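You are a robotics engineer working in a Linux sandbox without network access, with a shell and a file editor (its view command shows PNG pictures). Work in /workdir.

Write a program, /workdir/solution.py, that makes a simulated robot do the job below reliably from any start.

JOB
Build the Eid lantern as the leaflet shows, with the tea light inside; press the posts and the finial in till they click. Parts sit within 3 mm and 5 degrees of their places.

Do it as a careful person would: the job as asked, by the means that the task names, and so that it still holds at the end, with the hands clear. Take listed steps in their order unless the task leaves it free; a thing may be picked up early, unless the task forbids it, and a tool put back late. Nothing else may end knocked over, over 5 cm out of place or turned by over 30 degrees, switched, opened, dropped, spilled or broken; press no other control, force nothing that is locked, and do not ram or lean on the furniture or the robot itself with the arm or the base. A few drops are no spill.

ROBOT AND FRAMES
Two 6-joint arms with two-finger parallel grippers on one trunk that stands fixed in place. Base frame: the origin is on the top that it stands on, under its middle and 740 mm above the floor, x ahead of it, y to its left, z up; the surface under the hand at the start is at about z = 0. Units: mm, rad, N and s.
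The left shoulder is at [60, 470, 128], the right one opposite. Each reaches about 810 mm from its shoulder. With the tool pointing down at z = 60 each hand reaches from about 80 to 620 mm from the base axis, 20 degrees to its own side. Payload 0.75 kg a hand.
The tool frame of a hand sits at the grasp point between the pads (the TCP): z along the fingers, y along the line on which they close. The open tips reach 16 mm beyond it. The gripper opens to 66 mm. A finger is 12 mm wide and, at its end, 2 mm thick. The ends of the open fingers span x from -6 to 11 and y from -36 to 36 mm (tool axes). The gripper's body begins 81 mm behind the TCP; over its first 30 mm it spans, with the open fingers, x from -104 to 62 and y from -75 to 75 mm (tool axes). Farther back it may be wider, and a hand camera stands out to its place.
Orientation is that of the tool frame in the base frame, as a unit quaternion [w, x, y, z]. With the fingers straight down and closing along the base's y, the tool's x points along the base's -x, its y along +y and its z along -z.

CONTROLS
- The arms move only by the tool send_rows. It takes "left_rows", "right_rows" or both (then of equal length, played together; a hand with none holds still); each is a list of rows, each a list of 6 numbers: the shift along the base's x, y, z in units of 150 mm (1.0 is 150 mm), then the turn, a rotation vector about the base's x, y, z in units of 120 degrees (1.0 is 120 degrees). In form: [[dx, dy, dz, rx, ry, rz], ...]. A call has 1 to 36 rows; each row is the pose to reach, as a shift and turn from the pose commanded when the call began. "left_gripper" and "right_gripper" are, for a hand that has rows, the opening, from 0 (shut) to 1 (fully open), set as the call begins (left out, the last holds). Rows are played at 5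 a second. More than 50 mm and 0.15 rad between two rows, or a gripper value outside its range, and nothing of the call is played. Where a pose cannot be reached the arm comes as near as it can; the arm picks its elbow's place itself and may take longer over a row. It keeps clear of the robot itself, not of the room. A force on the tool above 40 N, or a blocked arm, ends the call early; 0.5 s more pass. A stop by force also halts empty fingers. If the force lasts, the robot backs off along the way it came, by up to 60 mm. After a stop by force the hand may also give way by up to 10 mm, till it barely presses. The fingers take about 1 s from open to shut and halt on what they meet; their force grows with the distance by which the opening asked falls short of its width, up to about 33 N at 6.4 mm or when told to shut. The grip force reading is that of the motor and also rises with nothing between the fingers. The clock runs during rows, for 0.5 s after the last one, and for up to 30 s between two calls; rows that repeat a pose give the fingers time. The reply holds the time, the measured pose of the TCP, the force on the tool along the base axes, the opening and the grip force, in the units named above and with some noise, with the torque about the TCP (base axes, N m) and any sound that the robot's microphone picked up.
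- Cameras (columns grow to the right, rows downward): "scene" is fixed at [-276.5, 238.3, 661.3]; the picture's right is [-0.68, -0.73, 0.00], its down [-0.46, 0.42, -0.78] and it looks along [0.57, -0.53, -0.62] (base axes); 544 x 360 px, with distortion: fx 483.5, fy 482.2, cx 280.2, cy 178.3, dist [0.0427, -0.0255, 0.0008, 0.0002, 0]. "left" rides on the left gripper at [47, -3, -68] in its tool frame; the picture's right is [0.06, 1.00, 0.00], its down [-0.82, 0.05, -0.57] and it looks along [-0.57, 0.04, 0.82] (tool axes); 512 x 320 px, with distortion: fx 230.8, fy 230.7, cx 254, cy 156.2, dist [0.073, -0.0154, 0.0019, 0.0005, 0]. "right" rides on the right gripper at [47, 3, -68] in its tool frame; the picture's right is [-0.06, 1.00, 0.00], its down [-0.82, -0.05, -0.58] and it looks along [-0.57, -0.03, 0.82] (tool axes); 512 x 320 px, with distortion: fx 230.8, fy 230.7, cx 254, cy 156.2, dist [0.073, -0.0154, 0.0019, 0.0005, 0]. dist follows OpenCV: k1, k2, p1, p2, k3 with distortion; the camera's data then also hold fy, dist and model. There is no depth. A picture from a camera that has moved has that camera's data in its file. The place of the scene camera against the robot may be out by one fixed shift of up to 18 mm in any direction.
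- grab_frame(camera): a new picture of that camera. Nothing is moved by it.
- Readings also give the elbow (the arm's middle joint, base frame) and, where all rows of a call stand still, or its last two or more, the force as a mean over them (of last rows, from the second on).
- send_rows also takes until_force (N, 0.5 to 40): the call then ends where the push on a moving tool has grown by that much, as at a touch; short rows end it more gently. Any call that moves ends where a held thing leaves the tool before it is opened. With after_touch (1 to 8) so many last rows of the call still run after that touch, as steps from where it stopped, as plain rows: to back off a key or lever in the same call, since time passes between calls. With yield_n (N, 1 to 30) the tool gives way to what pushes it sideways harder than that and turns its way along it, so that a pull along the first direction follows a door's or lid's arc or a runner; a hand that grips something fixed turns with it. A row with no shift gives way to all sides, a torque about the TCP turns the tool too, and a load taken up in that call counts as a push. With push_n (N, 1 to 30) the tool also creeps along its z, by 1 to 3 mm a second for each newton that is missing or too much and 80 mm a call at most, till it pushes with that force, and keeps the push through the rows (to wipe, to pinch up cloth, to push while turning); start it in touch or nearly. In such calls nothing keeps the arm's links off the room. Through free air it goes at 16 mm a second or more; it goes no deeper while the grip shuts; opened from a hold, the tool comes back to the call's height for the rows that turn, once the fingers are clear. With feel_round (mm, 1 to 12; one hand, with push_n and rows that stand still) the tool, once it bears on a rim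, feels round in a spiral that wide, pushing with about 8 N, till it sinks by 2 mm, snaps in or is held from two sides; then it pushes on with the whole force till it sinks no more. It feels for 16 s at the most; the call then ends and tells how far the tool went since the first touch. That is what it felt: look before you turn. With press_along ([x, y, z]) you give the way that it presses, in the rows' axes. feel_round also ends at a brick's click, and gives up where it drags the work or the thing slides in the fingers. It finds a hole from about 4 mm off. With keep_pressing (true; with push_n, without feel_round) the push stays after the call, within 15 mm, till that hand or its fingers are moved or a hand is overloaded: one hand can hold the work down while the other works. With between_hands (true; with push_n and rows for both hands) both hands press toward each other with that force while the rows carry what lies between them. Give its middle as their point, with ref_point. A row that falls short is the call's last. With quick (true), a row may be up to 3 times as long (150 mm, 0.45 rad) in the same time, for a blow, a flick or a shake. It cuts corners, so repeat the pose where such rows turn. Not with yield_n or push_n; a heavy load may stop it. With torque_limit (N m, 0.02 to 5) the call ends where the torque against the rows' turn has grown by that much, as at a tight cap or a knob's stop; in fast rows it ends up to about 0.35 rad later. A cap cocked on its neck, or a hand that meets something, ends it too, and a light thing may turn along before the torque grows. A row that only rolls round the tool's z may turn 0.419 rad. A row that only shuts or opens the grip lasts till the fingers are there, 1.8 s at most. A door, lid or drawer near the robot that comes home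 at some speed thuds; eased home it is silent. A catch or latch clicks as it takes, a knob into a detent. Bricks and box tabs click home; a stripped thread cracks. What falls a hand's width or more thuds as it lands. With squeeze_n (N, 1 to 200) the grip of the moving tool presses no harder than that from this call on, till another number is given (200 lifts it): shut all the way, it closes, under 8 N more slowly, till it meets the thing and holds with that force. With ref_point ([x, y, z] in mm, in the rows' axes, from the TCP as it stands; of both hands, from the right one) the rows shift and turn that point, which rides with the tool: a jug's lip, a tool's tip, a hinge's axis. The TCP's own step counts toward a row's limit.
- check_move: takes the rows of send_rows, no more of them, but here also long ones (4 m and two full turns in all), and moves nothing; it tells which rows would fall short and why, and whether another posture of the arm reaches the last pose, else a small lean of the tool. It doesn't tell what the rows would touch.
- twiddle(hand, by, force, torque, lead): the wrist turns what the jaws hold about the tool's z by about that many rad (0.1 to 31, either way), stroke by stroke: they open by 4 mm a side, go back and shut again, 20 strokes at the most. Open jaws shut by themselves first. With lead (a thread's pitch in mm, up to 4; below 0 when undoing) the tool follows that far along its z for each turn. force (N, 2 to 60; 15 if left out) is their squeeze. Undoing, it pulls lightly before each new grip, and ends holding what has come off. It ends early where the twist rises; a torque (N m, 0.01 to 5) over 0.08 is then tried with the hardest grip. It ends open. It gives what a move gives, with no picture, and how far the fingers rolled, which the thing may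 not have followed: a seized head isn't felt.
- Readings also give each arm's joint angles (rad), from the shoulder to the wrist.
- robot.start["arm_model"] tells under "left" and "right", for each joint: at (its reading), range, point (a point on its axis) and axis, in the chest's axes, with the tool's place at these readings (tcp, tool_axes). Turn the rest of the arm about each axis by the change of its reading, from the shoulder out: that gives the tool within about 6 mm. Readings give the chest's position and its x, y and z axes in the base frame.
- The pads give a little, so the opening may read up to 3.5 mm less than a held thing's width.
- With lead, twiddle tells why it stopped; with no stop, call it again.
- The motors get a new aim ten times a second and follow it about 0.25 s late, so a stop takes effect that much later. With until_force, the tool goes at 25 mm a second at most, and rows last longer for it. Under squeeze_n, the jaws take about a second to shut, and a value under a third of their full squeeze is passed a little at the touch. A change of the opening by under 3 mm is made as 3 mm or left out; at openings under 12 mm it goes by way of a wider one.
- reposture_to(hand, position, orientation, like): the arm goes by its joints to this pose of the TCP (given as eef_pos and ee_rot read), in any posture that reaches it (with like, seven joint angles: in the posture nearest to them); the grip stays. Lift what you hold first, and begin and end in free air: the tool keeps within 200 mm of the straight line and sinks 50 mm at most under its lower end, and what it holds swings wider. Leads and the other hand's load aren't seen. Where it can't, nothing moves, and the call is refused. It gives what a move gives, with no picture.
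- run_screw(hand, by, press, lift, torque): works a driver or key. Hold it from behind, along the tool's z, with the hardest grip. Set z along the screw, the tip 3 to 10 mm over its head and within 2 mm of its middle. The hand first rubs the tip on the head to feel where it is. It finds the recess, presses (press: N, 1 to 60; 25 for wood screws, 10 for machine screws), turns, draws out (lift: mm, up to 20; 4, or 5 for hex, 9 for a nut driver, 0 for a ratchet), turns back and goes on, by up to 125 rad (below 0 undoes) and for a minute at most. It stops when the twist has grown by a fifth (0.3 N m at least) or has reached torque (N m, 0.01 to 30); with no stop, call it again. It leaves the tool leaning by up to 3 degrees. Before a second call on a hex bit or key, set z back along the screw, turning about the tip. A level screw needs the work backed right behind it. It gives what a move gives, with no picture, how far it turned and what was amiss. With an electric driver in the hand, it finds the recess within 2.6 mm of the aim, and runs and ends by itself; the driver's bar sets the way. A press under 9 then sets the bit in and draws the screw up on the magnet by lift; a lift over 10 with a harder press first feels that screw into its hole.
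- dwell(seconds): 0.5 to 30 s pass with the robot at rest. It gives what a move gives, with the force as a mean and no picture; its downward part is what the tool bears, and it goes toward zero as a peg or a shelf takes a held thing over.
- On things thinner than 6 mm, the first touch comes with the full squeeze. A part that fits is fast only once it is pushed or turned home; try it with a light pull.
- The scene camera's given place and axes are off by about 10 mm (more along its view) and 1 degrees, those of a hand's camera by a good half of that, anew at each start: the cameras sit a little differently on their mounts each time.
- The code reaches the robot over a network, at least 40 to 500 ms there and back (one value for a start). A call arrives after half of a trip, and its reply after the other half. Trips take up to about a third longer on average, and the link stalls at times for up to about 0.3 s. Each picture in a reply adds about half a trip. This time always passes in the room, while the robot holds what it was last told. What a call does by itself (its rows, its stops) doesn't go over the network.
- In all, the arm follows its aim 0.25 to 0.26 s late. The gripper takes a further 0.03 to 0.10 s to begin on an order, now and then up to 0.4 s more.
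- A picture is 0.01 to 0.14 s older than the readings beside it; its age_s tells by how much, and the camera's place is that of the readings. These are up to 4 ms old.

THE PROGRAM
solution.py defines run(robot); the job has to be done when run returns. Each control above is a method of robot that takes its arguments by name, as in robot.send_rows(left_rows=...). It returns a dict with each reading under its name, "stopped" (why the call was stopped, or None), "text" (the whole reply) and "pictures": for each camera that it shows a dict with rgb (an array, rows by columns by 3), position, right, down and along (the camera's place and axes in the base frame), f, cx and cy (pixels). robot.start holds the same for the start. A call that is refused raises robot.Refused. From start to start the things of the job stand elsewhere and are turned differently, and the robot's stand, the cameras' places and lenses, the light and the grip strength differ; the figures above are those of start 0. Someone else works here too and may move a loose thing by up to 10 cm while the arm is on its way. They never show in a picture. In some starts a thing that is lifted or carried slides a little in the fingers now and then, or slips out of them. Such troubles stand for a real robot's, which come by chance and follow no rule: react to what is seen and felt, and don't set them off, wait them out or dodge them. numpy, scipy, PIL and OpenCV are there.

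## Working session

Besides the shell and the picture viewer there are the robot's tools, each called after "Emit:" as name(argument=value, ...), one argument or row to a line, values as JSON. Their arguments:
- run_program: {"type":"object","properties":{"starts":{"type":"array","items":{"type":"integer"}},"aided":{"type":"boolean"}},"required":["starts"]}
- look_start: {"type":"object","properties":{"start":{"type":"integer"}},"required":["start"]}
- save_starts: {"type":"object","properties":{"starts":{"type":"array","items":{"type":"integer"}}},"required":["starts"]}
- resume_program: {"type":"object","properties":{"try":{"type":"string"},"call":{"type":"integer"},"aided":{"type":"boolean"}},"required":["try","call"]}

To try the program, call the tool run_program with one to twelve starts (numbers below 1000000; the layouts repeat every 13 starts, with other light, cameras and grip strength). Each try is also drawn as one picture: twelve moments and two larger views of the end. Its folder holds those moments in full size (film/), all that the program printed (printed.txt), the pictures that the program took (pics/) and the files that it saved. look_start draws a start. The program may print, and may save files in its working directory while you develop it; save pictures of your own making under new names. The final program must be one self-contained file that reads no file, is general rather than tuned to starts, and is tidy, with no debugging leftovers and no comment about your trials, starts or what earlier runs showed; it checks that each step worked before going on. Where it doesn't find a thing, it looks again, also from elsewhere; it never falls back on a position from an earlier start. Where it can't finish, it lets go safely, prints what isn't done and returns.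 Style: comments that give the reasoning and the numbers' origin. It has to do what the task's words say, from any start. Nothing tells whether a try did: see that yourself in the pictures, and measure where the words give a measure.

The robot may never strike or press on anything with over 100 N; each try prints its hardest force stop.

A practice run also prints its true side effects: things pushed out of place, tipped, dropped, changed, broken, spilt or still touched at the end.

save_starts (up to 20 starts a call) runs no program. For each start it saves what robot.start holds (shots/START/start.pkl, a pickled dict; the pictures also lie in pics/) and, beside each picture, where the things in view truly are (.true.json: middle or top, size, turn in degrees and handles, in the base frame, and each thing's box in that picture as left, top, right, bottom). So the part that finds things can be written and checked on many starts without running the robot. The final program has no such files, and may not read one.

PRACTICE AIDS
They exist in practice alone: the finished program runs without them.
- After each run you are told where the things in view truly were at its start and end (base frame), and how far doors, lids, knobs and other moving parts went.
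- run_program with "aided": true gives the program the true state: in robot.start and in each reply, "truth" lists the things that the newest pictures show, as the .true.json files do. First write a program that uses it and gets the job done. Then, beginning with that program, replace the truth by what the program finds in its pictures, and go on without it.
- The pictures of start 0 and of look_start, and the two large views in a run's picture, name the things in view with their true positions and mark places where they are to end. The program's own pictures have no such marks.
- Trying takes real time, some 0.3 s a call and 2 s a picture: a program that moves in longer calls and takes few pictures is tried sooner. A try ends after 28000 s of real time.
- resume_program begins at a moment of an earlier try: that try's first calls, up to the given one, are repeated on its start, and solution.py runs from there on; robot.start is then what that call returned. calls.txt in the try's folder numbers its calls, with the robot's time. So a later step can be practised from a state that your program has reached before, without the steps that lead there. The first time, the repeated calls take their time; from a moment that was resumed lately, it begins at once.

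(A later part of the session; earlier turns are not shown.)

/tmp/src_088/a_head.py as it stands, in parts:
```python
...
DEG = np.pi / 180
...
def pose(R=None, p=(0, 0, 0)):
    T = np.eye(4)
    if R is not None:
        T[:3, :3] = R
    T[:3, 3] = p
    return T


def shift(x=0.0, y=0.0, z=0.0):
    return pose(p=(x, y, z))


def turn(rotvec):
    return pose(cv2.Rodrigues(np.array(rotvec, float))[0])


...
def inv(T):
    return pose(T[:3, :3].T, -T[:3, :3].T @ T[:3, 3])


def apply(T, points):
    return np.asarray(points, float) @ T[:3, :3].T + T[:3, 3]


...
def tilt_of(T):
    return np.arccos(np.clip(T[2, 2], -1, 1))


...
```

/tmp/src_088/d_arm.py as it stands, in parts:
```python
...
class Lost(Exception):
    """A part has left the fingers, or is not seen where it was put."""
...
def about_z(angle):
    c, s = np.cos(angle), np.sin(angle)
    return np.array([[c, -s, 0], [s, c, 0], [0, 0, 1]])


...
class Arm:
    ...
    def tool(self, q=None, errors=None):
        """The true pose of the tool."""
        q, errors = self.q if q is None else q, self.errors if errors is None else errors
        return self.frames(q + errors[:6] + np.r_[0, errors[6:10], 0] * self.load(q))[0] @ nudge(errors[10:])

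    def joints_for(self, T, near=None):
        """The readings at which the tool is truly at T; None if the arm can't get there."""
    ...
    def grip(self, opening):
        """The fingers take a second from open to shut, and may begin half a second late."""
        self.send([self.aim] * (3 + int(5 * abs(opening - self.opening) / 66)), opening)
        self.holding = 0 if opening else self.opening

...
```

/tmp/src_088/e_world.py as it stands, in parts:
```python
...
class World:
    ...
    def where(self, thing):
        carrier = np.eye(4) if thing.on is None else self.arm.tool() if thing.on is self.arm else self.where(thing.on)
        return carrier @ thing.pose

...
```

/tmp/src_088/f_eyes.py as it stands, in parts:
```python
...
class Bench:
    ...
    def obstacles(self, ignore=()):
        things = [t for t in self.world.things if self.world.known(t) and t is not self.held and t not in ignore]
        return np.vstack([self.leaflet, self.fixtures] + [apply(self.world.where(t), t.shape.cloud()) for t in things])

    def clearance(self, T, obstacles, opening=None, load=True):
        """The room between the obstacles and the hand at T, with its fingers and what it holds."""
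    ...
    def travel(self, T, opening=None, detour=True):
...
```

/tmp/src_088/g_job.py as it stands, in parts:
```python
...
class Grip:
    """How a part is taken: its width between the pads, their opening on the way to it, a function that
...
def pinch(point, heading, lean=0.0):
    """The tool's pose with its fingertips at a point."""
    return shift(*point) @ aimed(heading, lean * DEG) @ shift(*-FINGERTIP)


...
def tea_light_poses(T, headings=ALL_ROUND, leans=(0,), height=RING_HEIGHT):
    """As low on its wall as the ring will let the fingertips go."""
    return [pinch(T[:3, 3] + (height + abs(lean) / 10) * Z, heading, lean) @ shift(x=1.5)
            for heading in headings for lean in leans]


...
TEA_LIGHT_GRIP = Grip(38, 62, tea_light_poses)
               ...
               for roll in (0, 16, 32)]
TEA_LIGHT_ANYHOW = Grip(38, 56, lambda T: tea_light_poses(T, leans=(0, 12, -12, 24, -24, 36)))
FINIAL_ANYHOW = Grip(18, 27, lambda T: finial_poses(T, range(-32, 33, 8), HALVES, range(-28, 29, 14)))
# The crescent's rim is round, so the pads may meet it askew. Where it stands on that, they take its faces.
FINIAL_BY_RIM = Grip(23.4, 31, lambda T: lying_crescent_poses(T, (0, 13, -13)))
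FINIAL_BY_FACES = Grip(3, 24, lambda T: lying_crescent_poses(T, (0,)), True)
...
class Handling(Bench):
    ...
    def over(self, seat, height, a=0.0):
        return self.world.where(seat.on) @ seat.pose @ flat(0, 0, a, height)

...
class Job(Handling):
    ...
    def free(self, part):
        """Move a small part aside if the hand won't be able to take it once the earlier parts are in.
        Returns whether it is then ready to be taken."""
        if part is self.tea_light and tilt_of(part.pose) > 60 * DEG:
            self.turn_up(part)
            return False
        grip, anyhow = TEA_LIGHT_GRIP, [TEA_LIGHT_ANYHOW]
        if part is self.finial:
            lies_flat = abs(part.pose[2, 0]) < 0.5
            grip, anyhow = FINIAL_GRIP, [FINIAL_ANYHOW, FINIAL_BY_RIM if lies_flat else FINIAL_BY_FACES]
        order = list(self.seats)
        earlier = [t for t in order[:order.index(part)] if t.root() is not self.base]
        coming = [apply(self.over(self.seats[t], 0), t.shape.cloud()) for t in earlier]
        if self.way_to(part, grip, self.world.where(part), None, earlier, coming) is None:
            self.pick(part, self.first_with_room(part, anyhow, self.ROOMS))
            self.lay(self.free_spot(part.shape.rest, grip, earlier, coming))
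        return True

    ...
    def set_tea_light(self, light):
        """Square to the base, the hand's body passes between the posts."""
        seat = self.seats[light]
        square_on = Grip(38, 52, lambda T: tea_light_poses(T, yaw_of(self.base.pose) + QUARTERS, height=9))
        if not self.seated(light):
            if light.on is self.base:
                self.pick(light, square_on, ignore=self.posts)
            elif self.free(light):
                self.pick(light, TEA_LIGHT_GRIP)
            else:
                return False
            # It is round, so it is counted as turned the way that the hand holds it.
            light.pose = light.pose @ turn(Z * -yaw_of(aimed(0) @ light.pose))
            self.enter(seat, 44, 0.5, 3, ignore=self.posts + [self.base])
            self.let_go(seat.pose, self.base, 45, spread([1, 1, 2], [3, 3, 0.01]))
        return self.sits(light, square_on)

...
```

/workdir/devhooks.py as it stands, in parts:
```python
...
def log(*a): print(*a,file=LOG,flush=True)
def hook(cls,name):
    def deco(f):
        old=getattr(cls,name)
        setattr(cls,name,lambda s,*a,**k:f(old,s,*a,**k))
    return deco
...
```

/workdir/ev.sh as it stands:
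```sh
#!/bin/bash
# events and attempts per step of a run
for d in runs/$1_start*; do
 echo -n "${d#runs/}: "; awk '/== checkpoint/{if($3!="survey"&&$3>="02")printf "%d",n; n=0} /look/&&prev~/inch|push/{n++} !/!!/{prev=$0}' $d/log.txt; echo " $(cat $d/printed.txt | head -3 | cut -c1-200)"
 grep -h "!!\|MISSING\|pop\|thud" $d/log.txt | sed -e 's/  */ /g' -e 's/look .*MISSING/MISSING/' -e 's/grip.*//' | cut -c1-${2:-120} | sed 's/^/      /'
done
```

```bash
cd /workdir && python3 - <<'EOF'
p='src/g_job.py'; s=open(p).read()
def rep(a,b):
    global s
    assert s.count(a)==1,(s.count(a),a); s=s.replace(a,b)
rep('''    return [pinch(T[:3, 3] + (height + abs(lean) / 10) * Z, heading, lean) @ shift(x=1.5)
''','''    return [pinch(apply(T, (0, 0, height + abs(lean) / 10)), heading, lean) @ shift(x=1.5)
''')
rep('''TEA_LIGHT_ANYHOW = Grip(38, 56, lambda T: tea_light_poses(T, leans=(0, 12, -12, 24, -24, 36)))
''','''TEA_LIGHT_ANYHOW = Grip(38, 56, lambda T: tea_light_poses(T, leans=(0, 12, -12, 24, -24, 36)))
# Off the middle of the base, the posts leave room only for fingers that are nearly shut: these take the flame.
TEA_LIGHT_BY_FLAME = Grip(8.8, 20, lambda T: tea_light_poses(T, leans=(0, 12, -12, 24, -24, 36, -36), height=19))
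''')
rep('''        grip, anyhow = TEA_LIGHT_GRIP, [TEA_LIGHT_ANYHOW]
''','''        grip, anyhow = TEA_LIGHT_GRIP, [TEA_LIGHT_ANYHOW, TEA_LIGHT_BY_FLAME]
''')
rep('''        """Square to the base, the hand's body passes between the posts."""
''','''        """Square to the base and within 4 mm of its middle, the open hand passes between the posts."""
''')
rep('''            if light.on is self.base:
''','''            if light.on is self.base and np.linalg.norm(light.pose[:2, 3]) < 4:
''')
open(p,'w').write(s)
EOF
diff -r src /tmp/src_088; cat > x_ldrop.py <<'EOF'
DROPS=[]
@hook(Job,'plan')
def _(old,s):
    old(s); rng=np.random.default_rng(int(abs(s.base.pose[0,3]*1000))%100000)
    for k in range(3):
        if rng.random()<0.4: DROPS.append((*rng.uniform(-4,4,2),rng.uniform(40,100)))
        else:
            v=np.array([rng.uniform(5,45),rng.uniform(-10,10)]); v=about_z(rng.integers(4)*np.pi/2)[:2,:2]@v
            DROPS.append((*v,rng.uniform(30,115)))
@hook(Handling,'hover')
def _(old,s,seat,a,looks):
    if s.held is s.tea_light and DROPS:
        x,y,z=DROPS.pop(0); obs=s.obstacles()
        for h in np.arange(z,160,5):
            U=s.over(seat,h)@shift(x,y)@turn(Z*a)@inv(s.held.pose)
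            if s.arm.joints_for(U) is not None and s.clearance(U,obs,46)>3: break
        else: return old(s,seat,a,looks)
        s.travel(U); s.arm.grip(44); s.arm.grip(0); log('   !! DROP at %.0f %.0f %.0f'%(x,y,h)); raise Lost('the part has left the fingers')
    return old(s,seat,a,looks)
def true_light(s):
    tr=[t for t in s.robot.truth or [] if 'tea' in t['name']]
    return [(apply(inv(s.base.pose),t['centre']).round(1).tolist(),t['tilt']) for t in tr]
@hook(Handling,'recover')
def _(old,s,part,grip):
    old(s,part,grip)
    if part is s.tea_light:
        T=inv(s.base.pose)@s.world.where(part)
        log('   !! recovered at',apply(T,(0,0,18)),'tilt %.0f'%(tilt_of(T)/DEG),'on',part.on and part.on.name,'true',true_light(s))
@hook(Handling,'take')
def _(old,s,part,grip,*a,**k):
    old(s,part,grip,*a,**k)
    if part is s.tea_light: log('   !! took light, width',grip.width,'opening %.1f'%s.arm.opening,'hand tilt %.0f'%(180-tilt_of(s.arm.tool())/DEG))
@hook(Job,'assemble')
def _(old,s):
    s.to_do=s.posts+[s.tea_light]; old(s); log('   !! end',true_light(s))
EOF
./build.sh x_all.py x_ldrop.py
```

```text
diff -r src/g_job.py /tmp/src_088/g_job.py
51c51
<     return [pinch(apply(T, (0, 0, height + abs(lean) / 10)), heading, lean) @ shift(x=1.5)
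---
>     return [pinch(T[:3, 3] + (height + abs(lean) / 10) * Z, heading, lean) @ shift(x=1.5)
102,103d101
< # Off the middle of the base, the posts leave room only for fingers that are nearly shut: these take the flame.
< TEA_LIGHT_BY_FLAME = Grip(8.8, 20, lambda T: tea_light_poses(T, leans=(0, 12, -12, 24, -24, 36, -36), height=19))
539c537
<         grip, anyhow = TEA_LIGHT_GRIP, [TEA_LIGHT_ANYHOW, TEA_LIGHT_BY_FLAME]
---
>         grip, anyhow = TEA_LIGHT_GRIP, [TEA_LIGHT_ANYHOW]
591c589
<         """Square to the base and within 4 mm of its middle, the open hand passes between the posts."""
---
>         """Square to the base, the hand's body passes between the posts."""
595c593
<             if light.on is self.base and np.linalg.norm(light.pose[:2, 3]) < 4:
---
>             if light.on is self.base:
2450 solution.py
```

Emit:
run_program(
  starts=[9004,9002,9005,9007,9009,9012],
  aided=true,
)

```text
start 9004: the program ran to its end; ended at 644 s after 349 calls; force stops 0; side effects: none; picture: runs/092_start9004/film.png
truly, at the start (base frame, mm): lantern base middle [281.0, -224.0, 11.0], turned -102.0 degrees; green lantern panel middle [381.0, -55.0, 57.0], turned -106.0 degrees; purple lantern panel middle [348.0, -45.0, 57.0], turned -106.0 degrees; purple lantern panel middle [283.0, -26.0, 57.0], turned -106.0 degrees; green lantern panel middle [316.0, -35.0, 57.0], turned -106.0 degrees; battery tea light middle [397.0, -202.0, 18.0], turned -54.0 degrees; lantern roof middle [386.0, -456.0, 37.0], turned 0.0 degrees; lantern post middle [190.0, 31.0, 65.0], turned -106.0 degrees; lantern post middle [174.0, -23.0, 65.0], turned -106.0 degrees; lantern post middle [242.0, 16.0, 65.0], turned -106.0 degrees; lantern post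 middle [226.0, -38.0, 65.0], turned -106.0 degrees; crescent finial middle [459.0, -276.0, 9.0], turned 101.0 degrees; green t-shirt middle [304.0, 208.0, 23.0], its own corners (two of the hem, then the upper outer ends) [[215.0, 188.0, 2.0], [285.0, 129.0, 15.0], [359.0, 120.0, 11.0], [269.0, 309.0, 1.0]], the middle of its top edge [411.0, 175.0, 14.0], 24% lying open; lantern parts board middle [295.0, -395.0, 10.0], turned -96.0 degrees; lantern leaflet middle [605.0, -221.0, 133.0], turned -90.0 degrees; lantern parts rack middle [273.0, -23.0, 11.0], turned -106.0 degrees
truly, at the end (base frame, mm): lantern base middle [278.0, -227.0, 11.0], turned -102.0 degrees; green lantern panel middle [380.0, -54.0, 56.0], turned -106.0 degrees; purple lantern panel middle [347.0, -45.0, 56.0], turned -106.0 degrees; purple lantern panel middle [283.0, -26.0, 57.0], turned -106.0 degrees; green lantern panel middle [315.0, -35.0, 57.0], turned -106.0 degrees; lantern roof middle [386.0, -456.0, 37.0], turned 0.0 degrees; lantern post middle [228.0, -260.0, 62.0], turned -102.0 degrees; lantern post middle [246.0, -177.0, 62.0], turned -102.0 degrees; lantern post middle [310.0, -277.0, 62.0], turned -102.0 degrees; lantern post middle [328.0, -195.0, 62.0], turned -102.0 degrees; crescent finial middle [283.0, -391.0, 16.0], turned -131.0 degrees; green t-shirt middle [304.0, 208.0, 23.0], its own corners (two of the hem, then the upper outer ends) [[215.0, 188.0, 2.0], [285.0, 129.0, 15.0], [359.0, 120.0, 11.0], [269.0, 309.0, 1.0]], the middle of its top edge [411.0, 175.0, 14.0], 24% lying open; lantern parts board middle [295.0, -395.0, 10.0], turned -96.0 degrees
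Stopped: the tea light is nowhere to be seen. Not in place: tea light.

start 9002: the program ran to its end; ended at 264 s after 159 calls; force stops 0; side effects: none; picture: runs/092_start9002/film.png
truly, at the start (base frame, mm): lantern base middle [338.0, -187.0, 11.0], turned -96.0 degrees; green lantern panel middle [402.0, 19.0, 57.0], turned -95.0 degrees; purple lantern panel middle [368.0, 22.0, 57.0], turned -95.0 degrees; purple lantern panel middle [300.0, 28.0, 57.0], turned -95.0 degrees; green lantern panel middle [334.0, 25.0, 57.0], turned -95.0 degrees; battery tea light middle [145.0, -158.0, 18.0], turned 165.0 degrees; lantern roof middle [319.0, -487.0, 37.0], turned -119.0 degrees; lantern post middle [198.0, 65.0, 65.0], turned -95.0 degrees; lantern post middle [193.0, 10.0, 65.0], turned -95.0 degrees; lantern post middle [252.0, 60.0, 65.0], turned -95.0 degrees; lantern post middle [247.0, 5.0, 65.0], turned -95.0 degrees; crescent finial middle [353.0, -372.0, 17.0], turned -174.0 degrees; lantern parts board middle [280.0, -383.0, 10.0], turned -113.0 degrees; green t-shirt middle [304.0, 258.0, 23.0], its own corners (two of the hem, then the upper outer ends) [[215.0, 238.0, 2.0], [285.0, 179.0, 15.0], [359.0, 170.0, 11.0], [269.0, 359.0, 1.0]], the middle of its top edge [411.0, 225.0, 14.0], 24% lying open; lantern leaflet middle [587.0, -235.0, 133.0], turned -90.0 degrees
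truly, at the end (base frame, mm): lantern base middle [335.0, -189.0, 11.0], turned -96.0 degrees; green lantern panel middle [402.0, 19.0, 57.0], turned -95.0 degrees; purple lantern panel middle [368.0, 22.0, 57.0], turned -95.0 degrees; purple lantern panel middle [300.0, 28.0, 57.0], turned -95.0 degrees; green lantern panel middle [334.0, 25.0, 57.0], turned -95.0 degrees; battery tea light middle [334.0, -189.0, 36.0], turned 176.0 degrees; lantern roof middle [320.0, -486.0, 37.0], turned -119.0 degrees; lantern post middle [288.0, -226.0, 62.0], turned -96.0 degrees; lantern post middle [297.0, -143.0, 62.0], turned -97.0 degrees; lantern post middle [372.0, -235.0, 62.0], turned 174.0 degrees; lantern post middle [381.0, -152.0, 62.0], turned -97.0 degrees; crescent finial middle [287.0, -348.0, 17.0], turned 89.0 degrees; lantern parts board middle [280.0, -382.0, 10.0], turned -113.0 degrees; lantern leaflet middle [587.0, -235.0, 133.0], turned -90.0 degrees; lantern parts rack middle [290.0, 29.0, 11.0], turned -95.0 degrees; green t-shirt middle [304.0, 258.0, 23.0], its own corners (two of the hem, then the upper outer ends) [[215.0, 238.0, 2.0], [285.0, 179.0, 15.0], [359.0, 170.0, 11.0], [269.0, 359.0, 1.0]], the middle of its top edge [411.0, 225.0, 14.0], 24% lying open
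The lantern is built.

start 9005: the program ran to its end; ended at 704 s after 356 calls; force stops 0; side effects: none; picture: runs/092_start9005/film.png
truly, at the start (base frame, mm): lantern base middle [367.0, -228.0, 11.0], turned 6.0 degrees; green lantern panel middle [350.0, -14.0, 57.0], turned -79.0 degrees; purple lantern panel middle [317.0, -20.0, 57.0], turned -79.0 degrees; purple lantern panel middle [250.0, -34.0, 57.0], turned -79.0 degrees; green lantern panel middle [283.0, -27.0, 57.0], turned -79.0 degrees; battery tea light middle [239.0, -374.0, 26.0], turned 86.0 degrees; lantern roof middle [387.0, -434.0, 39.0], turned 162.0 degrees; lantern post middle [141.0, -27.0, 65.0], turned -79.0 degrees; lantern post middle [152.0, -82.0, 65.0], turned -79.0 degrees; lantern post middle [195.0, -16.0, 65.0], turned -79.0 degrees; lantern post middle [206.0, -71.0, 65.0], turned -79.0 degrees; crescent finial middle [270.0, -523.0, 9.0], turned 141.0 degrees; lantern parts board middle [280.0, -409.0, 10.0], turned -90.0 degrees; green t-shirt middle [304.0, 208.0, 23.0], its own corners (two of the hem, then the upper outer ends) [[215.0, 188.0, 2.0], [285.0, 129.0, 15.0], [359.0, 120.0, 11.0], [269.0, 309.0, 1.0]], the middle of its top edge [411.0, 175.0, 14.0], 24% lying open; lantern leaflet middle [619.0, -220.0, 133.0], turned -90.0 degrees; lantern parts rack middle [240.0, -36.0, 11.0], turned -79.0 degrees
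truly, at the end (base frame, mm): lantern base middle [364.0, -229.0, 11.0], turned 5.0 degrees; green lantern panel middle [349.0, -14.0, 56.0], turned -79.0 degrees; purple lantern panel middle [316.0, -21.0, 56.0], turned -79.0 degrees; purple lantern panel middle [250.0, -34.0, 57.0], turned -79.0 degrees; green lantern panel middle [283.0, -27.0, 57.0], turned -79.0 degrees; battery tea light middle [363.0, -229.0, 36.0], turned -132.0 degrees; lantern roof middle [387.0, -435.0, 38.0], turned 163.0 degrees; lantern post middle [325.0, -275.0, 62.0], turned -175.0 degrees; lantern post middle [318.0, -191.0, 62.0], turned -176.0 degrees; lantern post middle [409.0, -268.0, 62.0], turned -175.0 degrees; lantern post middle [402.0, -184.0, 62.0], turned -175.0 degrees; crescent finial middle [270.0, -523.0, 9.0], turned 141.0 degrees; lantern leaflet middle [619.0, -220.0, 133.0], turned -90.0 degrees; lantern parts board middle [280.0, -409.0, 10.0], turned -90.0 degrees; lantern parts rack middle [239.0, -36.0, 11.0], turned -79.0 degrees; green t-shirt middle [304.0, 208.0, 23.0], its own corners (two of the hem, then the upper outer ends) [[215.0, 188.0, 2.0], [285.0, 129.0, 15.0], [359.0, 120.0, 11.0], [269.0, 309.0, 1.0]], the middle of its top edge [411.0, 175.0, 14.0], 24% lying open
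The lantern is built.

start 9007: the program ran to its end; ended at 285 s after 183 calls; force stops 0; side effects: none; picture: runs/092_start9007/film.png
truly, at the start (base frame, mm): lantern base middle [402.0, -250.0, 11.0], turned -7.0 degrees; green lantern panel middle [415.0, -57.0, 57.0], turned -91.0 degrees; purple lantern panel middle [382.0, -57.0, 57.0], turned -91.0 degrees; purple lantern panel middle [314.0, -56.0, 57.0], turned -91.0 degrees; green lantern panel middle [348.0, -57.0, 57.0], turned -91.0 degrees; battery tea light middle [409.0, -365.0, 26.0], turned -110.0 degrees; lantern roof middle [167.0, -213.0, 31.0], turned -14.0 degrees; lantern post middle [208.0, -27.0, 65.0], turned -91.0 degrees; lantern post middle [207.0, -83.0, 65.0], turned -91.0 degrees; lantern post middle [263.0, -27.0, 65.0], turned -91.0 degrees; lantern post middle [262.0, -83.0, 65.0], turned -91.0 degrees; crescent finial middle [373.0, -458.0, 17.0], turned 154.0 degrees; lantern parts board middle [308.0, -423.0, 10.0], turned -94.0 degrees; lantern leaflet middle [604.0, -239.0, 133.0], turned -90.0 degrees; green t-shirt middle [304.0, 208.0, 23.0], its own corners (two of the hem, then the upper outer ends) [[215.0, 188.0, 2.0], [285.0, 129.0, 15.0], [359.0, 120.0, 11.0], [269.0, 309.0, 1.0]], the middle of its top edge [411.0, 175.0, 14.0], 24% lying open; lantern parts rack middle [303.0, -56.0, 11.0], turned -91.0 degrees
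truly, at the end (base frame, mm): lantern base middle [398.0, -254.0, 11.0], turned -7.0 degrees; green lantern panel middle [415.0, -58.0, 57.0], turned -91.0 degrees; purple lantern panel middle [381.0, -57.0, 56.0], turned -91.0 degrees; purple lantern panel middle [313.0, -56.0, 57.0], turned -91.0 degrees; green lantern panel middle [347.0, -57.0, 57.0], turned -91.0 degrees; battery tea light middle [397.0, -253.0, 36.0], turned -108.0 degrees; lantern roof middle [167.0, -213.0, 31.0], turned -14.0 degrees; lantern post middle [351.0, -290.0, 62.0], turned 173.0 degrees; lantern post middle [361.0, -207.0, 62.0], turned -98.0 degrees; lantern post middle [434.0, -300.0, 62.0], turned 173.0 degrees; lantern post middle [444.0, -217.0, 62.0], turned 173.0 degrees; crescent finial middle [374.0, -449.0, 17.0], turned 94.0 degrees; lantern leaflet middle [604.0, -239.0, 133.0], turned -90.0 degrees; lantern parts board middle [309.0, -423.0, 10.0], turned -94.0 degrees; lantern parts rack middle [303.0, -56.0, 11.0], turned -91.0 degrees; green t-shirt middle [304.0, 208.0, 23.0], its own corners (two of the hem, then the upper outer ends) [[215.0, 188.0, 2.0], [285.0, 129.0, 15.0], [359.0, 120.0, 11.0], [269.0, 309.0, 1.0]], the middle of its top edge [411.0, 175.0, 14.0], 24% lying open
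The lantern is built.

start 9009: the program ran to its end; ended at 336 s after 335 calls; force stops 0; side effects: none; picture: runs/092_start9009/film.png
truly, at the start (base frame, mm): lantern base middle [360.0, -145.0, 11.0], turned -20.0 degrees; green lantern panel middle [330.0, 8.0, 57.0], turned -94.0 degrees; purple lantern panel middle [296.0, 11.0, 57.0], turned -94.0 degrees; purple lantern panel middle [228.0, 16.0, 57.0], turned -94.0 degrees; green lantern panel middle [262.0, 14.0, 57.0], turned -94.0 degrees; battery tea light middle [132.0, -168.0, 18.0], turned -154.0 degrees; lantern roof middle [305.0, -445.0, 37.0], turned -145.0 degrees; lantern post middle [125.0, 53.0, 65.0], turned -94.0 degrees; lantern post middle [121.0, -3.0, 65.0], turned -94.0 degrees; lantern post middle [180.0, 48.0, 65.0], turned -94.0 degrees; lantern post middle [176.0, -8.0, 65.0], turned -94.0 degrees; crescent finial middle [378.0, -265.0, 9.0], turned 87.0 degrees; lantern parts rack middle [218.0, 17.0, 11.0], turned -94.0 degrees; green t-shirt middle [254.0, 258.0, 23.0], its own corners (two of the hem, then the upper outer ends) [[165.0, 238.0, 2.0], [235.0, 179.0, 15.0], [309.0, 170.0, 11.0], [219.0, 359.0, 1.0]], the middle of its top edge [361.0, 225.0, 14.0], 24% lying open; lantern parts board middle [282.0, -347.0, 10.0], turned -95.0 degrees; lantern leaflet middle [569.0, -170.0, 133.0], turned -90.0 degrees
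truly, at the end (base frame, mm): lantern base middle [287.0, -140.0, 11.0], turned -19.0 degrees; green lantern panel middle [337.0, 5.0, 56.0], turned -94.0 degrees; purple lantern panel middle [303.0, 7.0, 56.0], turned -94.0 degrees; purple lantern panel middle [238.0, 12.0, 57.0], turned -94.0 degrees; green lantern panel middle [269.0, 9.0, 56.0], turned -94.0 degrees; battery tea light middle [132.0, -168.0, 18.0], turned -154.0 degrees; lantern roof middle [305.0, -445.0, 37.0], turned -145.0 degrees; lantern post middle [129.0, 38.0, 29.0], turned 82.0 degrees; lantern post middle [313.0, -193.0, 62.0], turned -109.0 degrees; lantern post middle [340.0, -114.0, 62.0], turned -110.0 degrees; crescent finial middle [271.0, -329.0, 17.0], turned 96.0 degrees; lantern parts rack middle [226.0, 12.0, 11.0], turned -94.0 degrees; green t-shirt middle [254.0, 258.0, 23.0], its own corners (two of the hem, then the upper outer ends) [[165.0, 238.0, 2.0], [235.0, 179.0, 15.0], [309.0, 170.0, 11.0], [219.0, 359.0, 1.0]], the middle of its top edge [361.0, 225.0, 14.0], 24% lying open
Stopped: the post does not go into its place. Not in place: post, tea light.

start 9012: the program ran to its end; ended at 537 s after 339 calls; force stops 1, the hardest at 41 N; side effects: none; picture: runs/092_start9012/film.png
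truly, at the start (base frame, mm): lantern base middle [425.0, -204.0, 11.0], turned 83.0 degrees; green lantern panel middle [356.0, 36.0, 57.0], turned -66.0 degrees; purple lantern panel middle [325.0, 22.0, 57.0], turned -66.0 degrees; purple lantern panel middle [263.0, -6.0, 57.0], turned -66.0 degrees; green lantern panel middle [294.0, 8.0, 57.0], turned -66.0 degrees; battery tea light middle [200.0, -520.0, 18.0], turned -153.0 degrees; lantern roof middle [191.0, -316.0, 37.0], turned -117.0 degrees; lantern post middle [155.0, -24.0, 65.0], turned -66.0 degrees; lantern post middle [178.0, -75.0, 65.0], turned -66.0 degrees; lantern post middle [205.0, -1.0, 65.0], turned -66.0 degrees; lantern post middle [228.0, -52.0, 65.0], turned -66.0 degrees; crescent finial middle [311.0, -223.0, 9.0], turned -28.0 degrees; lantern parts rack middle [253.0, -10.0, 11.0], turned -66.0 degrees; lantern parts board middle [289.0, -397.0, 10.0], turned -93.0 degrees; green t-shirt middle [304.0, 208.0, 23.0], its own corners (two of the hem, then the upper outer ends) [[215.0, 188.0, 2.0], [285.0, 129.0, 15.0], [359.0, 120.0, 11.0], [269.0, 309.0, 1.0]], the middle of its top edge [411.0, 175.0, 14.0], 24% lying open; lantern leaflet middle [619.0, -220.0, 133.0], turned -90.0 degrees
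truly, at the end (base frame, mm): lantern base middle [418.0, -349.0, 18.0], turned -176.0 degrees; green lantern panel middle [355.0, 36.0, 56.0], turned -66.0 degrees; purple lantern panel middle [324.0, 22.0, 56.0], turned -66.0 degrees; purple lantern panel middle [263.0, -6.0, 56.0], turned -66.0 degrees; green lantern panel middle [294.0, 8.0, 56.0], turned -66.0 degrees; battery tea light middle [421.0, -349.0, 44.0], turned -130.0 degrees; lantern roof middle [191.0, -316.0, 37.0], turned -117.0 degrees; lantern post middle [469.0, -388.0, 64.0], turned -87.0 degrees; lantern post middle [385.0, -394.0, 73.0], turned 3.0 degrees; lantern post middle [463.0, -304.0, 65.0], turned -86.0 degrees; lantern post middle [379.0, -310.0, 74.0], turned 4.0 degrees; crescent finial middle [305.0, -207.0, 9.0], turned -44.0 degrees; lantern parts board middle [289.0, -397.0, 10.0], turned -93.0 degrees; lantern leaflet middle [619.0, -220.0, 133.0], turned -90.0 degrees; green t-shirt middle [304.0, 208.0, 23.0], its own corners (two of the hem, then the upper outer ends) [[215.0, 188.0, 2.0], [285.0, 129.0, 15.0], [359.0, 120.0, 11.0], [269.0, 309.0, 1.0]], the middle of its top edge [411.0, 175.0, 14.0], 24% lying open; lantern parts rack middle [253.0, -10.0, 11.0], turned -66.0 degrees
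The lantern is built.
```

```bash
cd /workdir && ./ev.sh 092 170 | grep -v SLIDE
```

```text
092_start9002: 11110 The lantern is built.
       !! took light, width 38 opening 36.0 hand tilt 0
       !! DROP at -1 1 75
       !! recovered at [-0.62 -0.14 36.28] tilt 0 on base true [([-5.6, 0.3, 36.0], 0)]
       !! end [([-5.2, 0.7, 36.0], 0)]
092_start9004: 11110 Stopped: the tea light is nowhere to be seen. Not in place: tea light.
       !! took light, width 38 opening 36.0 hand tilt 0
       60 79.7 !! LOST finial held [ 84.6 -96.6 92.51] [84.28 36.75 34.06] o0.0 stopped in row 12 (right hand): the held thing left the tool; the commanded pose is now the meas
       63 !! SEARCH finial
       75 105.1 !! LOST finial held [ 26.83 -148.55 41.72] [ 90.21 -20.23 -18.81] o0.0 stopped in row 14 (right hand): the held thing left the tool; the commanded pose is now t
       78 !! SEARCH finial
       !! took light, width 38 opening 36.1 hand tilt 1
       !! DROP at -31 -10 79
      206 MISSING ['tea light'] -> tool [ 282.5 -226. 78.2]
      206 MISSING ['tea light'] -> tool [ 282.5 -226. 78.2]
      208 MISSING ['tea light'] -> tool [ 283. -225.5 120.2]
      208 MISSING ['tea light'] -> tool [ 283. -225.5 120.2]
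      210 MISSING ['tea light'] -> tool [ 282.8 -226.7 78.2]
      210 MISSING ['tea light'] -> tool [ 282.8 -226.8 78.2]
      212 MISSING ['tea light'] -> tool [ 284.1 -225.5 121. ]
      212 MISSING ['tea light'] -> tool [ 284.1 -225.5 121. ]
      212 !! SEARCH tea light
       !! recovered at [-165.68 -14.42 11.63] tilt 133 on None true [([-168.6, -16.5, 13.0], 133)]
       !! took light, width 38.5 opening 36.6 hand tilt 12
      238 !! SEARCH tea light
       !! took light, width 38.5 opening 35.9 hand tilt 0
      266 !! SEARCH tea light
       !! took light, width 38 opening 36.0 hand tilt 40
      311 468.5 !! LOST tea light held [-162.99 16.29 66.73] [52.04 12.89 26.31] o0.0 stopped in row 36 (right hand): the held thing left the tool; the commanded pose is now th
      314 !! SEARCH tea light
       log('%3d !! SEARCH'%s.robot.n,thing.name); r=old(s,thing,*a,**k); log(' found',thing.name,six(s.world.where(thing))*[1,1,1,57.3,57.3,57.3]); return r
092_start9005: 21111 The lantern is built.
       23 45.2 !! LOST post held [-149.16 176.06 120.34] [-0.92 0.33 6.31] o0.0 stopped in row 5 (right hand): the held thing left the tool; the commanded pose is now the measu
       !! took light, width 38 opening 36.0 hand tilt 0
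       !! DROP at -3 -3 70
      170 MISSING ['tea light'] -> tool [ 362.2 -215.7 79. ]
      170 MISSING ['tea light'] -> tool [ 362.2 -215.6 79.1]
      172 MISSING ['tea light'] -> tool [ 360.4 -216.3 119.2]
      172 MISSING ['tea light'] -> tool [ 360.4 -216.3 119.2]
      174 MISSING ['tea light'] -> tool [ 361.1 -216.1 78.2]
      174 MISSING ['tea light'] -> tool [ 361.1 -216.1 78.2]
      176 MISSING ['tea light'] -> tool [ 360.3 -216.4 120.5]
      176 MISSING ['tea light'] -> tool [ 360.3 -216.4 120.5]
      176 !! SEARCH tea light
       !! recovered at [40.54 80.65 22.68] tilt 92 on None true [([45.5, 68.6, 17.9], 92)]
       !! took light, width 38.5 opening 36.3 hand tilt 18
      200 !! SEARCH tea light
      208 MISSING ['tea light', 'tea light'] -> tool [ 226.8 -224.2 45.2]
      208 MISSING ['tea light', 'tea light'] -> tool [ 226.8 -224.2 45.2]
      208 !! SEARCH tea light
      216 MISSING ['tea light', 'tea light'] -> tool [ 227.1 -224.3 44.7]
      216 MISSING ['tea light', 'tea light'] -> tool [ 227.1 -224.3 44.7]
      216 !! SEARCH tea light
      224 MISSING ['tea light', 'tea light'] -> tool [ 226.9 -224.7 46.7]
       !! took light, width 38 opening 36.0 hand tilt 3
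      232 MISSING ['tea light'] 
      232 MISSING ['tea light'] 
      243 !! SEARCH tea light
       !! took light, width 38 opening 36.3 hand tilt 0
       !! DROP at 3 -4 63
      260 MISSING ['tea light'] -> tool [ 361.7 -216.7 76.5]
      260 MISSING ['tea light'] -> tool [ 361.7 -216.7 76.6]
      262 MISSING ['tea light'] -> tool [ 362.1 -215.5 119.1]
      262 MISSING ['tea light'] -> tool [ 362.1 -215.5 119.1]
      264 MISSING ['tea light'] -> tool [ 362.4 -215.3 80.7]
      264 MISSING ['tea light'] -> tool [ 362.4 -215.3 80.7]
      266 MISSING ['tea light'] -> tool [ 361.3 -216.6 119.8]
      266 MISSING ['tea light'] -> tool [ 361.3 -216.6 119.8]
      266 !! SEARCH tea light
       !! recovered at [-19.37 1.72 39.61] tilt 0 on None true [([-16.8, -9.9, 39.9], 0)]
       !! took light, width 8.8 opening 8.1 hand tilt 12
       !! took light, width 38 opening 36.0 hand tilt 0
       !! DROP at -0 -42 90
      302 !! SEARCH tea light
       !! recovered at [ -0.48 -94.67 1.86] tilt 134 on None true [([-6.9, -98.7, 21.9], 15)]
      307 MISSING ['tea light', 'tea light'] -> tool [ 363.8 -313.6 36.3]
       !! took light, width 38.5 opening 36.3 hand tilt 12
      316 MISSING ['tea light'] 
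      316 MISSING ['tea light'] 
      324 !! SEARCH tea light
       !! took light, width 38 opening 36.0 hand tilt 0
       !! end [([1.1, -12.2, 35.9], 0)]
092_start9007: 11110 The lantern is built.
       12 MISSING ['finial'] -> tool [ 286.2 -102.4 257. ]
       !! took light, width 38 opening 36.4 hand tilt 0
       !! took light, width 38 opening 36.2 hand tilt 0
       !! DROP at 7 6 59
       !! recovered at [-0.34 0.92 35.53] tilt 0 on base true [([6.9, -0.6, 36.0], 0)]
       !! end [([6.9, -0.4, 36.0], 0)]
092_start9009: 1110 Stopped: the post does not go into its place. Not in place: post, tea light.
      !! MOVED lantern base [ 360. -145. 11.] -> [ 288. -138. 11.] yaw -19.0 tilt 0
       53 MISSING ['base'] 
       53 MISSING ['base'] 
       53 !! SEARCH base
      !! MOVED lantern parts rack [218. 17. 11.] -> [226. 12. 11.] yaw -94.0 tilt 0
      147 MISSING ['post'] 
      147 MISSING ['post'] 
      149 MISSING ['post'] 
      149 MISSING ['post'] 
      151 MISSING ['post'] 
      151 MISSING ['post'] 
      153 MISSING ['post'] 
      153 MISSING ['post'] 
      155 MISSING ['post'] 
      155 MISSING ['post'] 
      157 MISSING ['post'] 
      157 MISSING ['post'] 
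      159 MISSING ['post'] 
      159 MISSING ['post'] 
       !! Trouble the post does not go into its place
      163 MISSING ['rack', 'post'] 
      163 MISSING ['post'] 
      167 MISSING ['post'] 
      167 MISSING ['post'] 
      171 MISSING ['post'] 
      171 MISSING ['post'] 
      175 MISSING ['post'] 
      175 MISSING ['post'] 
      179 MISSING ['post'] 
      179 MISSING ['post'] 
      183 MISSING ['post'] 
      183 MISSING ['post'] 
      187 MISSING ['post'] 
      187 MISSING ['post'] 
       !! Trouble the post does not go into its place
      191 MISSING ['post'] 
      191 MISSING ['post'] 
      195 MISSING ['post'] 
      195 MISSING ['post'] 
      199 MISSING ['post'] 
      199 MISSING ['post'] 
      203 MISSING ['post'] 
      203 MISSING ['post'] 
      207 MISSING ['post'] 
      207 MISSING ['post'] 
      211 MISSING ['post'] 
      211 MISSING ['post'] 
      215 MISSING ['post'] 
      215 MISSING ['post'] 
       !! Trouble the post does not go into its place
      219 MISSING ['post'] 
      219 MISSING ['post'] 
      223 MISSING ['post'] 
      223 MISSING ['post'] 
      227 MISSING ['post'] 
      227 MISSING ['post'] 
      231 MISSING ['post'] 
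      231 MISSING ['post'] 
      235 MISSING ['post'] 
      235 MISSING ['post'] 
      239 MISSING ['post'] 
      239 MISSING ['post'] 
      243 MISSING ['post'] 
      243 MISSING ['post'] 
       !! Trouble the post does not go into its place
      247 MISSING ['post'] 
      247 MISSING ['post'] 
      251 MISSING ['post'] 
      251 MISSING ['post'] 
      255 MISSING ['post'] 
      255 MISSING ['post'] 
      259 MISSING ['post'] 
      259 MISSING ['post'] 
      263 MISSING ['post'] 
      263 MISSING ['post'] 
      267 MISSING ['post'] 
      267 MISSING ['post'] 
      271 MISSING ['post'] 
      271 MISSING ['post'] 
       !! Trouble the post does not go into its place
      275 MISSING ['post'] 
      275 MISSING ['post'] 
      279 MISSING ['post'] 
      279 MISSING ['post'] 
      283 MISSING ['post'] 
      283 MISSING ['post'] 
      287 MISSING ['post'] 
      287 MISSING ['post'] 
      291 MISSING ['post'] 
      291 MISSING ['post'] 
      295 MISSING ['post'] 
      295 MISSING ['post'] 
      299 MISSING ['post'] 
      299 MISSING ['post'] 
       !! Trouble the post does not go into its place
      303 MISSING ['post'] 
      303 MISSING ['post'] 
      307 MISSING ['post'] 
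      307 MISSING ['post'] 
      311 MISSING ['post'] 
      311 MISSING ['post'] 
      315 MISSING ['post'] 
      315 MISSING ['post'] 
      319 MISSING ['post'] 
      319 MISSING ['post'] 
      323 MISSING ['post'] 
      323 MISSING ['post'] 
      327 MISSING ['post'] 
      327 MISSING ['post'] 
       !! Trouble the post does not go into its place
092_start9012: 11111 The lantern is built.
       !! took light, width 38 opening 36.1 hand tilt 0
       !! DROP at 10 -33 45
      165 MISSING ['tea light'] -> tool [ 442.4 -205.7 80.3]
      165 MISSING ['tea light'] -> tool [ 442.4 -205.6 80.3]
      167 MISSING ['tea light'] -> tool [ 441.1 -207.1 119.2]
      167 MISSING ['tea light'] -> tool [ 441.1 -207.1 119.2]
      169 MISSING ['tea light'] -> tool [ 441.4 -207. 79. ]
      169 MISSING ['tea light'] -> tool [ 441.4 -207. 79. ]
      171 MISSING ['tea light'] -> tool [ 442.3 -206.2 121.6]
      171 MISSING ['tea light'] -> tool [ 442.3 -206.2 121.6]
      171 !! SEARCH tea light
       !! recovered at [ 12.9 -54.35 35.27] tilt 1 on None true [([-3.1, -52.2, 35.7], 0)]
       !! took light, width 38 opening 35.7 hand tilt 36
      183 MISSING ['tea light'] 
      183 MISSING ['tea light'] 
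       !! took light, width 38 opening 36.1 hand tilt 0
      202 287.3 
       !! DROP at 14 -5 112
      207 MISSING ['tea light'] -> tool [ 440.4 -207.5 79.9]
      207 MISSING ['tea light'] -> tool [ 440.4 -207.5 79.9]
      209 MISSING ['tea light'] -> tool [ 440.5 -207. 120.5]
      209 MISSING ['tea light'] -> tool [ 440.5 -207. 120.5]
      211 MISSING ['tea light'] -> tool [ 440. -208.8 80.9]
      211 MISSING ['tea light'] -> tool [ 440. -208.8 80.9]
      213 MISSING ['tea light'] -> tool [ 439.8 -208.2 119.7]
      213 MISSING ['tea light'] -> tool [ 439.8 -208.2 119.7]
      213 !! SEARCH tea light
       !! recovered at [-11.21 -2.6 36.13] tilt 91 on None true [([-25.0, 1.2, 35.7], 92)]
       !! took light, width 38.5 opening 38.4 hand tilt 6
      233 !! SEARCH tea light
       !! took light, width 38 opening 35.8 hand tilt 1
      246 MISSING ['tea light'] 
      246 MISSING ['tea light'] 
      254 !! SEARCH tea light
       !! took light, width 38 opening 36.1 hand tilt 0
       !! DROP at -2 -37 94
      272 MISSING ['tea light'] -> tool [ 441. -207.9 78.9]
      272 MISSING ['tea light'] -> tool [ 441. -207.8 78.9]
      274 MISSING ['tea light'] -> tool [ 442.3 -208.2 121.2]
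      274 MISSING ['tea light'] -> tool [ 442.3 -208.2 121.2]
      276 MISSING ['tea light'] -> tool [ 441.4 -209.5 80. ]
      276 MISSING ['tea light'] -> tool [ 441.4 -209.5 80. ]
      278 MISSING ['tea light'] -> tool [ 441.9 -209. 123. ]
      278 MISSING ['tea light'] -> tool [ 441.9 -209. 123. ]
      278 !! SEARCH tea light
       !! recovered at [ -7.22 -30.87 38.51] tilt 6 on None true [([-24.2, -28.1, 38.7], 9)]
       !! took light, width 8.8 opening 10.4 hand tilt 24
      !! MOVED lantern base [ 423. -206. 11.] -> [ 399. -202. 22.] yaw 100.0 tilt 9
      !! MOVED lantern base [ 399. -202. 22.] -> [ 462. -354. 115.] yaw -116.0 tilt 38
      !! MOVED lantern base [ 462. -354. 115.] -> [ 419. -350. 19.] yaw -174.0 tilt 2
      300 MISSING ['tea light', 'tea light'] -> tool [ 479.6 -354. 74.9]
      300 MISSING ['tea light', 'tea light'] -> tool [ 479.6 -354. 74.9]
      300 !! SEARCH tea light
       !! took light, width 38 opening 36.4 hand tilt 1
      316 MISSING ['base'] 
      316 MISSING ['base'] 
      316 !! SEARCH base
       !! end [([-14.8, 7.2, 44.0], 1)]
```

```bash
cd /workdir && d=runs/092_start9009; awk '$1>=126 && $1<=166' $d/log.txt | cut -c1-200; grep -n checkpoint $d/log.txt; ls $d/fit_1[3-6]*.jpg; python3 - <<'EOF'
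import cv2,glob,sys
sys.path.insert(0,'/workdir')
import numpy as np
F=sorted(glob.glob('/workdir/runs/092_start9009/fit_1[3-6]*.jpg'))
F=[f for f in F if 130<=int(f[-7:-4])<=163]
F=F[:5]+F[-1:]
ims=[]
for f in F:
    im=cv2.resize(cv2.imread(f),None,fx=0.55,fy=0.55,interpolation=cv2.INTER_AREA); cv2.putText(im,f[-7:-4],(5,20),0,0.7,(0,0,255),2); ims.append(im)
cv2.imwrite('/tmp/c1.png',np.vstack([np.hstack(ims[:3]),np.hstack(ims[3:6])]))
EOF
```

```text
126   look base 0.99/136 post 0.96/247 post 0.97/135 s1.1  grip [-1.14  0.09 -0.11 -0.08 -0.84  0.05] -> held [-42.24  41.74  19.15] [-0.32  0.23 -0.43]
127  171.1 push     held [-42.29  42.43  18.1 ] [-0.37  0.29 -0.41] F [ 0.1  1.2 16. ] o15.2  heard: snap
128  173.9 relax    held [-42.39  41.6   18.2 ] [-0.35  0.13 -0.41] F [-0.3  0.2 -1.5] o15.2  
129  175.5 grip     held [-42.38  42.08  18.29] [-0.37  0.29 -0.41] F [ 0.3  0.5 -0.3] o36.3  
130  177.3 rise     tool [254.9 -76.3 149.8] F [-0.6  0.6 -2. ] o36.3  
131  177.3 ask pose [111.  58. 109.] yes
132  177.3 ask route [117.  60. 169.] yes
133  179.9 travel   tool [116.4  61.6 168.5] F [-1.6 -5.3 -2.3] o36.3  
134   look rack 1.00/191 post 0.98/81 purple 0.98/56 green  1.00/22 s1.4   -> tool [116.4  61.3 169.2]
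135  182.2 straight tool [116.7  61.5 128.5] F [0.  6.7 1.2] o36.3  
136   look rack 1.00/225 post 0.98/110 purple 1.00/35 s1.2   -> tool [116.7  61.2 128.5]
137  183.4 straight tool [117.2  60.8 116.3] F [0.1 5.3 0.6] o36.3  
138  184.4 inch     tool [116.6  59.2 112.6] F [0.6 5.5 1.2] o36.3  
139  185.4 inch     tool [116.8  60.3 112.7] F [1.  3.6 0.3] o36.3  
140  186.4 inch     tool [116.8  60.7 110.1] F [0.  4.2 0.2] o36.3  
141  187.4 inch     tool [116.6  61.  110. ] F [ 1.1  3.2 -0.2] o36.3  
142  188.5 inch     tool [116.4  61.2 109.6] F [0.2 3.5 0.4] o36.3  
143  190.5 grip     tool [115.9  60.6 108.3] F [0.8 4.1 0.5] o15.2  
144  192.3 straight held [-215.78  128.74   43.12] [ 0.01  0.21 14.36] F [-0.1  0.4 -2.1] o15.2  
145  192.3 ask route [ 229. -156.  139.] yes
146  195.0 travel   held [-40.37 -42.05  53.34] [-0.01  0.24  0.18] F [ 0.8  2.8 -0.4] o14.9  
147   look base 0.93/94 post 0.88/17 post 0.97/203 post 0.93/44 s1.2 MISSING ['post'] grip [0. 0. 0. 0. 0. 0.] -> held [-40.04 -41.19  53.23] [0.01 0.18 0.11]
147   look base 0.93/94 post 0.88/17 post 0.97/203 post 0.93/44 s0.7 MISSING ['post'] grip [0. 0. 0. 0. 0. 0.] -> held [-40.05 -41.2   53.24] [0.02 0.19 0.12]
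148  197.3 travel   held [-40.29 -42.17  53.23] [ 0.03  0.1  -0.  ] F [1.9 1.7 0.6] o14.9  
149   look base 0.97/91 post 0.87/15 post 0.98/203 post 0.91/44 s0.7 MISSING ['post'] grip [0. 0. 0. 0. 0. 0.] -> held [-40.48 -42.05  53.32] [-0.01  0.17  0.  ]
149   look base 0.97/91 post 0.87/15 post 0.99/203 post 0.91/44 s0.5 MISSING ['post'] grip [0. 0. 0. 0. 0. 0.] -> held [-40.48 -42.06  53.32] [-0.    0.17  0.  ]
150  199.4 travel   held [-40.83 -42.27  51.92] [ 0.16  0.02 -0.08] F [0.  1.3 0.9] o14.9  
151   look base 0.93/88 post 0.86/14 post 0.99/205 post 0.96/46 s0.7 MISSING ['post'] grip [0. 0. 0. 0. 0. 0.] -> held [-40.84 -42.16  52.18] [ 0.18  0.06 -0.14]
151   look base 0.93/88 post 0.86/14 post 0.99/205 post 0.96/46 s0.5 MISSING ['post'] grip [0. 0. 0. 0. 0. 0.] -> held [-40.83 -42.15  52.15] [ 0.19  0.06 -0.14]
152  201.5 travel   held [-41.37 -42.27  51.53] [ 0.17  0.01 -0.12] F [0.9 1.2 2.1] o14.9  
153   look base 0.94/88 post 0.86/14 post 0.98/207 post 1.00/46 s0.4 MISSING ['post'] grip [0. 0. 0. 0. 0. 0.] -> held [-41.36 -42.15  51.75] [ 0.13  0.05 -0.16]
153   look base 0.94/88 post 0.86/14 post 0.98/207 post 1.00/46 s0.3 MISSING ['post'] grip [0. 0. 0. 0. 0. 0.] -> held [-41.37 -42.15  51.75] [ 0.14  0.05 -0.17]
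154  203.7 travel   held [-42.72 -41.95  51.8 ] [-0.16  0.13 -0.12] F [-1.1 -2.6 -1.3] o14.9  
155   look base 0.97/88 post 0.82/17 post 0.99/209 post 0.93/46 s0.4 MISSING ['post'] grip [0. 0. 0. 0. 0. 0.] -> held [-42.72 -41.71  51.89] [-0.11  0.09 -0.05]
155   look base 0.97/88 post 0.82/17 post 0.99/209 post 0.93/46 s0.3 MISSING ['post'] grip [0. 0. 0. 0. 0. 0.] -> held [-42.72 -41.7   51.89] [-0.11  0.09 -0.05]
156  205.9 travel   held [-42.75 -41.43  52.19] [-0.16  0.13 -0.08] F [-1.4 -1.9 -1. ] o14.9  
157   look base 0.96/89 post 0.94/18 post 0.96/209 post 0.96/45 s0.5 MISSING ['post'] grip [0. 0. 0. 0. 0. 0.] -> held [-42.71 -41.26  52.15] [-0.1   0.15 -0.02]
157   look base 0.97/89 post 0.94/18 post 0.96/209 post 0.93/45 s0.3 MISSING ['post'] grip [0. 0. 0. 0. 0. 0.] -> held [-42.71 -41.25  52.16] [-0.1   0.15 -0.02]
158  208.0 travel   held [-42.63 -40.67  52.31] [-0.08  0.22 -0.07] F [-0.6 -1.6 -0.3] o14.9  
159   look base 0.97/89 post 0.90/20 post 0.98/209 post 0.95/44 s0.3 MISSING ['post'] grip [0. 0. 0. 0. 0. 0.] -> held [-42.73 -40.91  52.4 ] [-0.1   0.2   0.01]
159   look base 0.97/89 post 0.90/20 post 0.98/209 post 0.95/44 s0.3 MISSING ['post'] grip [0. 0. 0. 0. 0. 0.] -> held [-42.73 -40.91  52.41] [-0.09  0.2   0.01]
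160  208.0 ask pose [112.  58. 121.] yes
161  208.0 ask route [117.  61. 143.] yes
162  214.2 travel   held [-216.61  128.8    55.54] [-0.15 -0.28 14.48] F [0.9 0.3 0.7] o14.9  
163   look green  0.00/2 s0.1 MISSING ['rack', 'post'] grip [0. 0. 0. 0. 0. 0.] -> held [-216.38  128.57   55.48] [-0.08 -0.24 14.46]
163   look rack 0.99/207 purple 0.72/29 s1.7 MISSING ['post'] grip [0. 0. 0. 0. 0. 0.] -> held [-216.53  128.53   55.58] [-0.15 -0.18 14.46]
164  214.2 ask pose [120.  54. 121.] yes
165  214.2 ask route [125.  56. 143.] yes
166  216.8 travel   held [-206.37  127.39   54.6 ] [-0.02 -0.45 14.86] F [ 0.3  4.4 -0.7] o14.9  
10:== checkpoint survey call 12 t 15.7
16:== checkpoint 00 call 17 t 15.7
42:== checkpoint 01 call 41 t 56.8
78:== checkpoint 02 call 74 t 104.4
107:== checkpoint 03 call 102 t 143.7
136:== checkpoint 04 call 130 t 177.3
369:== checkpoint fail call 299 t 302.7
runs/092_start9009/fit_134.jpg
runs/092_start9009/fit_136.jpg
runs/092_start9009/fit_147.jpg
runs/092_start9009/fit_149.jpg
runs/092_start9009/fit_151.jpg
runs/092_start9009/fit_153.jpg
runs/092_start9009/fit_155.jpg
runs/092_start9009/fit_157.jpg
runs/092_start9009/fit_159.jpg
runs/092_start9009/fit_163.jpg
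runs/092_start9009/fit_167.jpg
```

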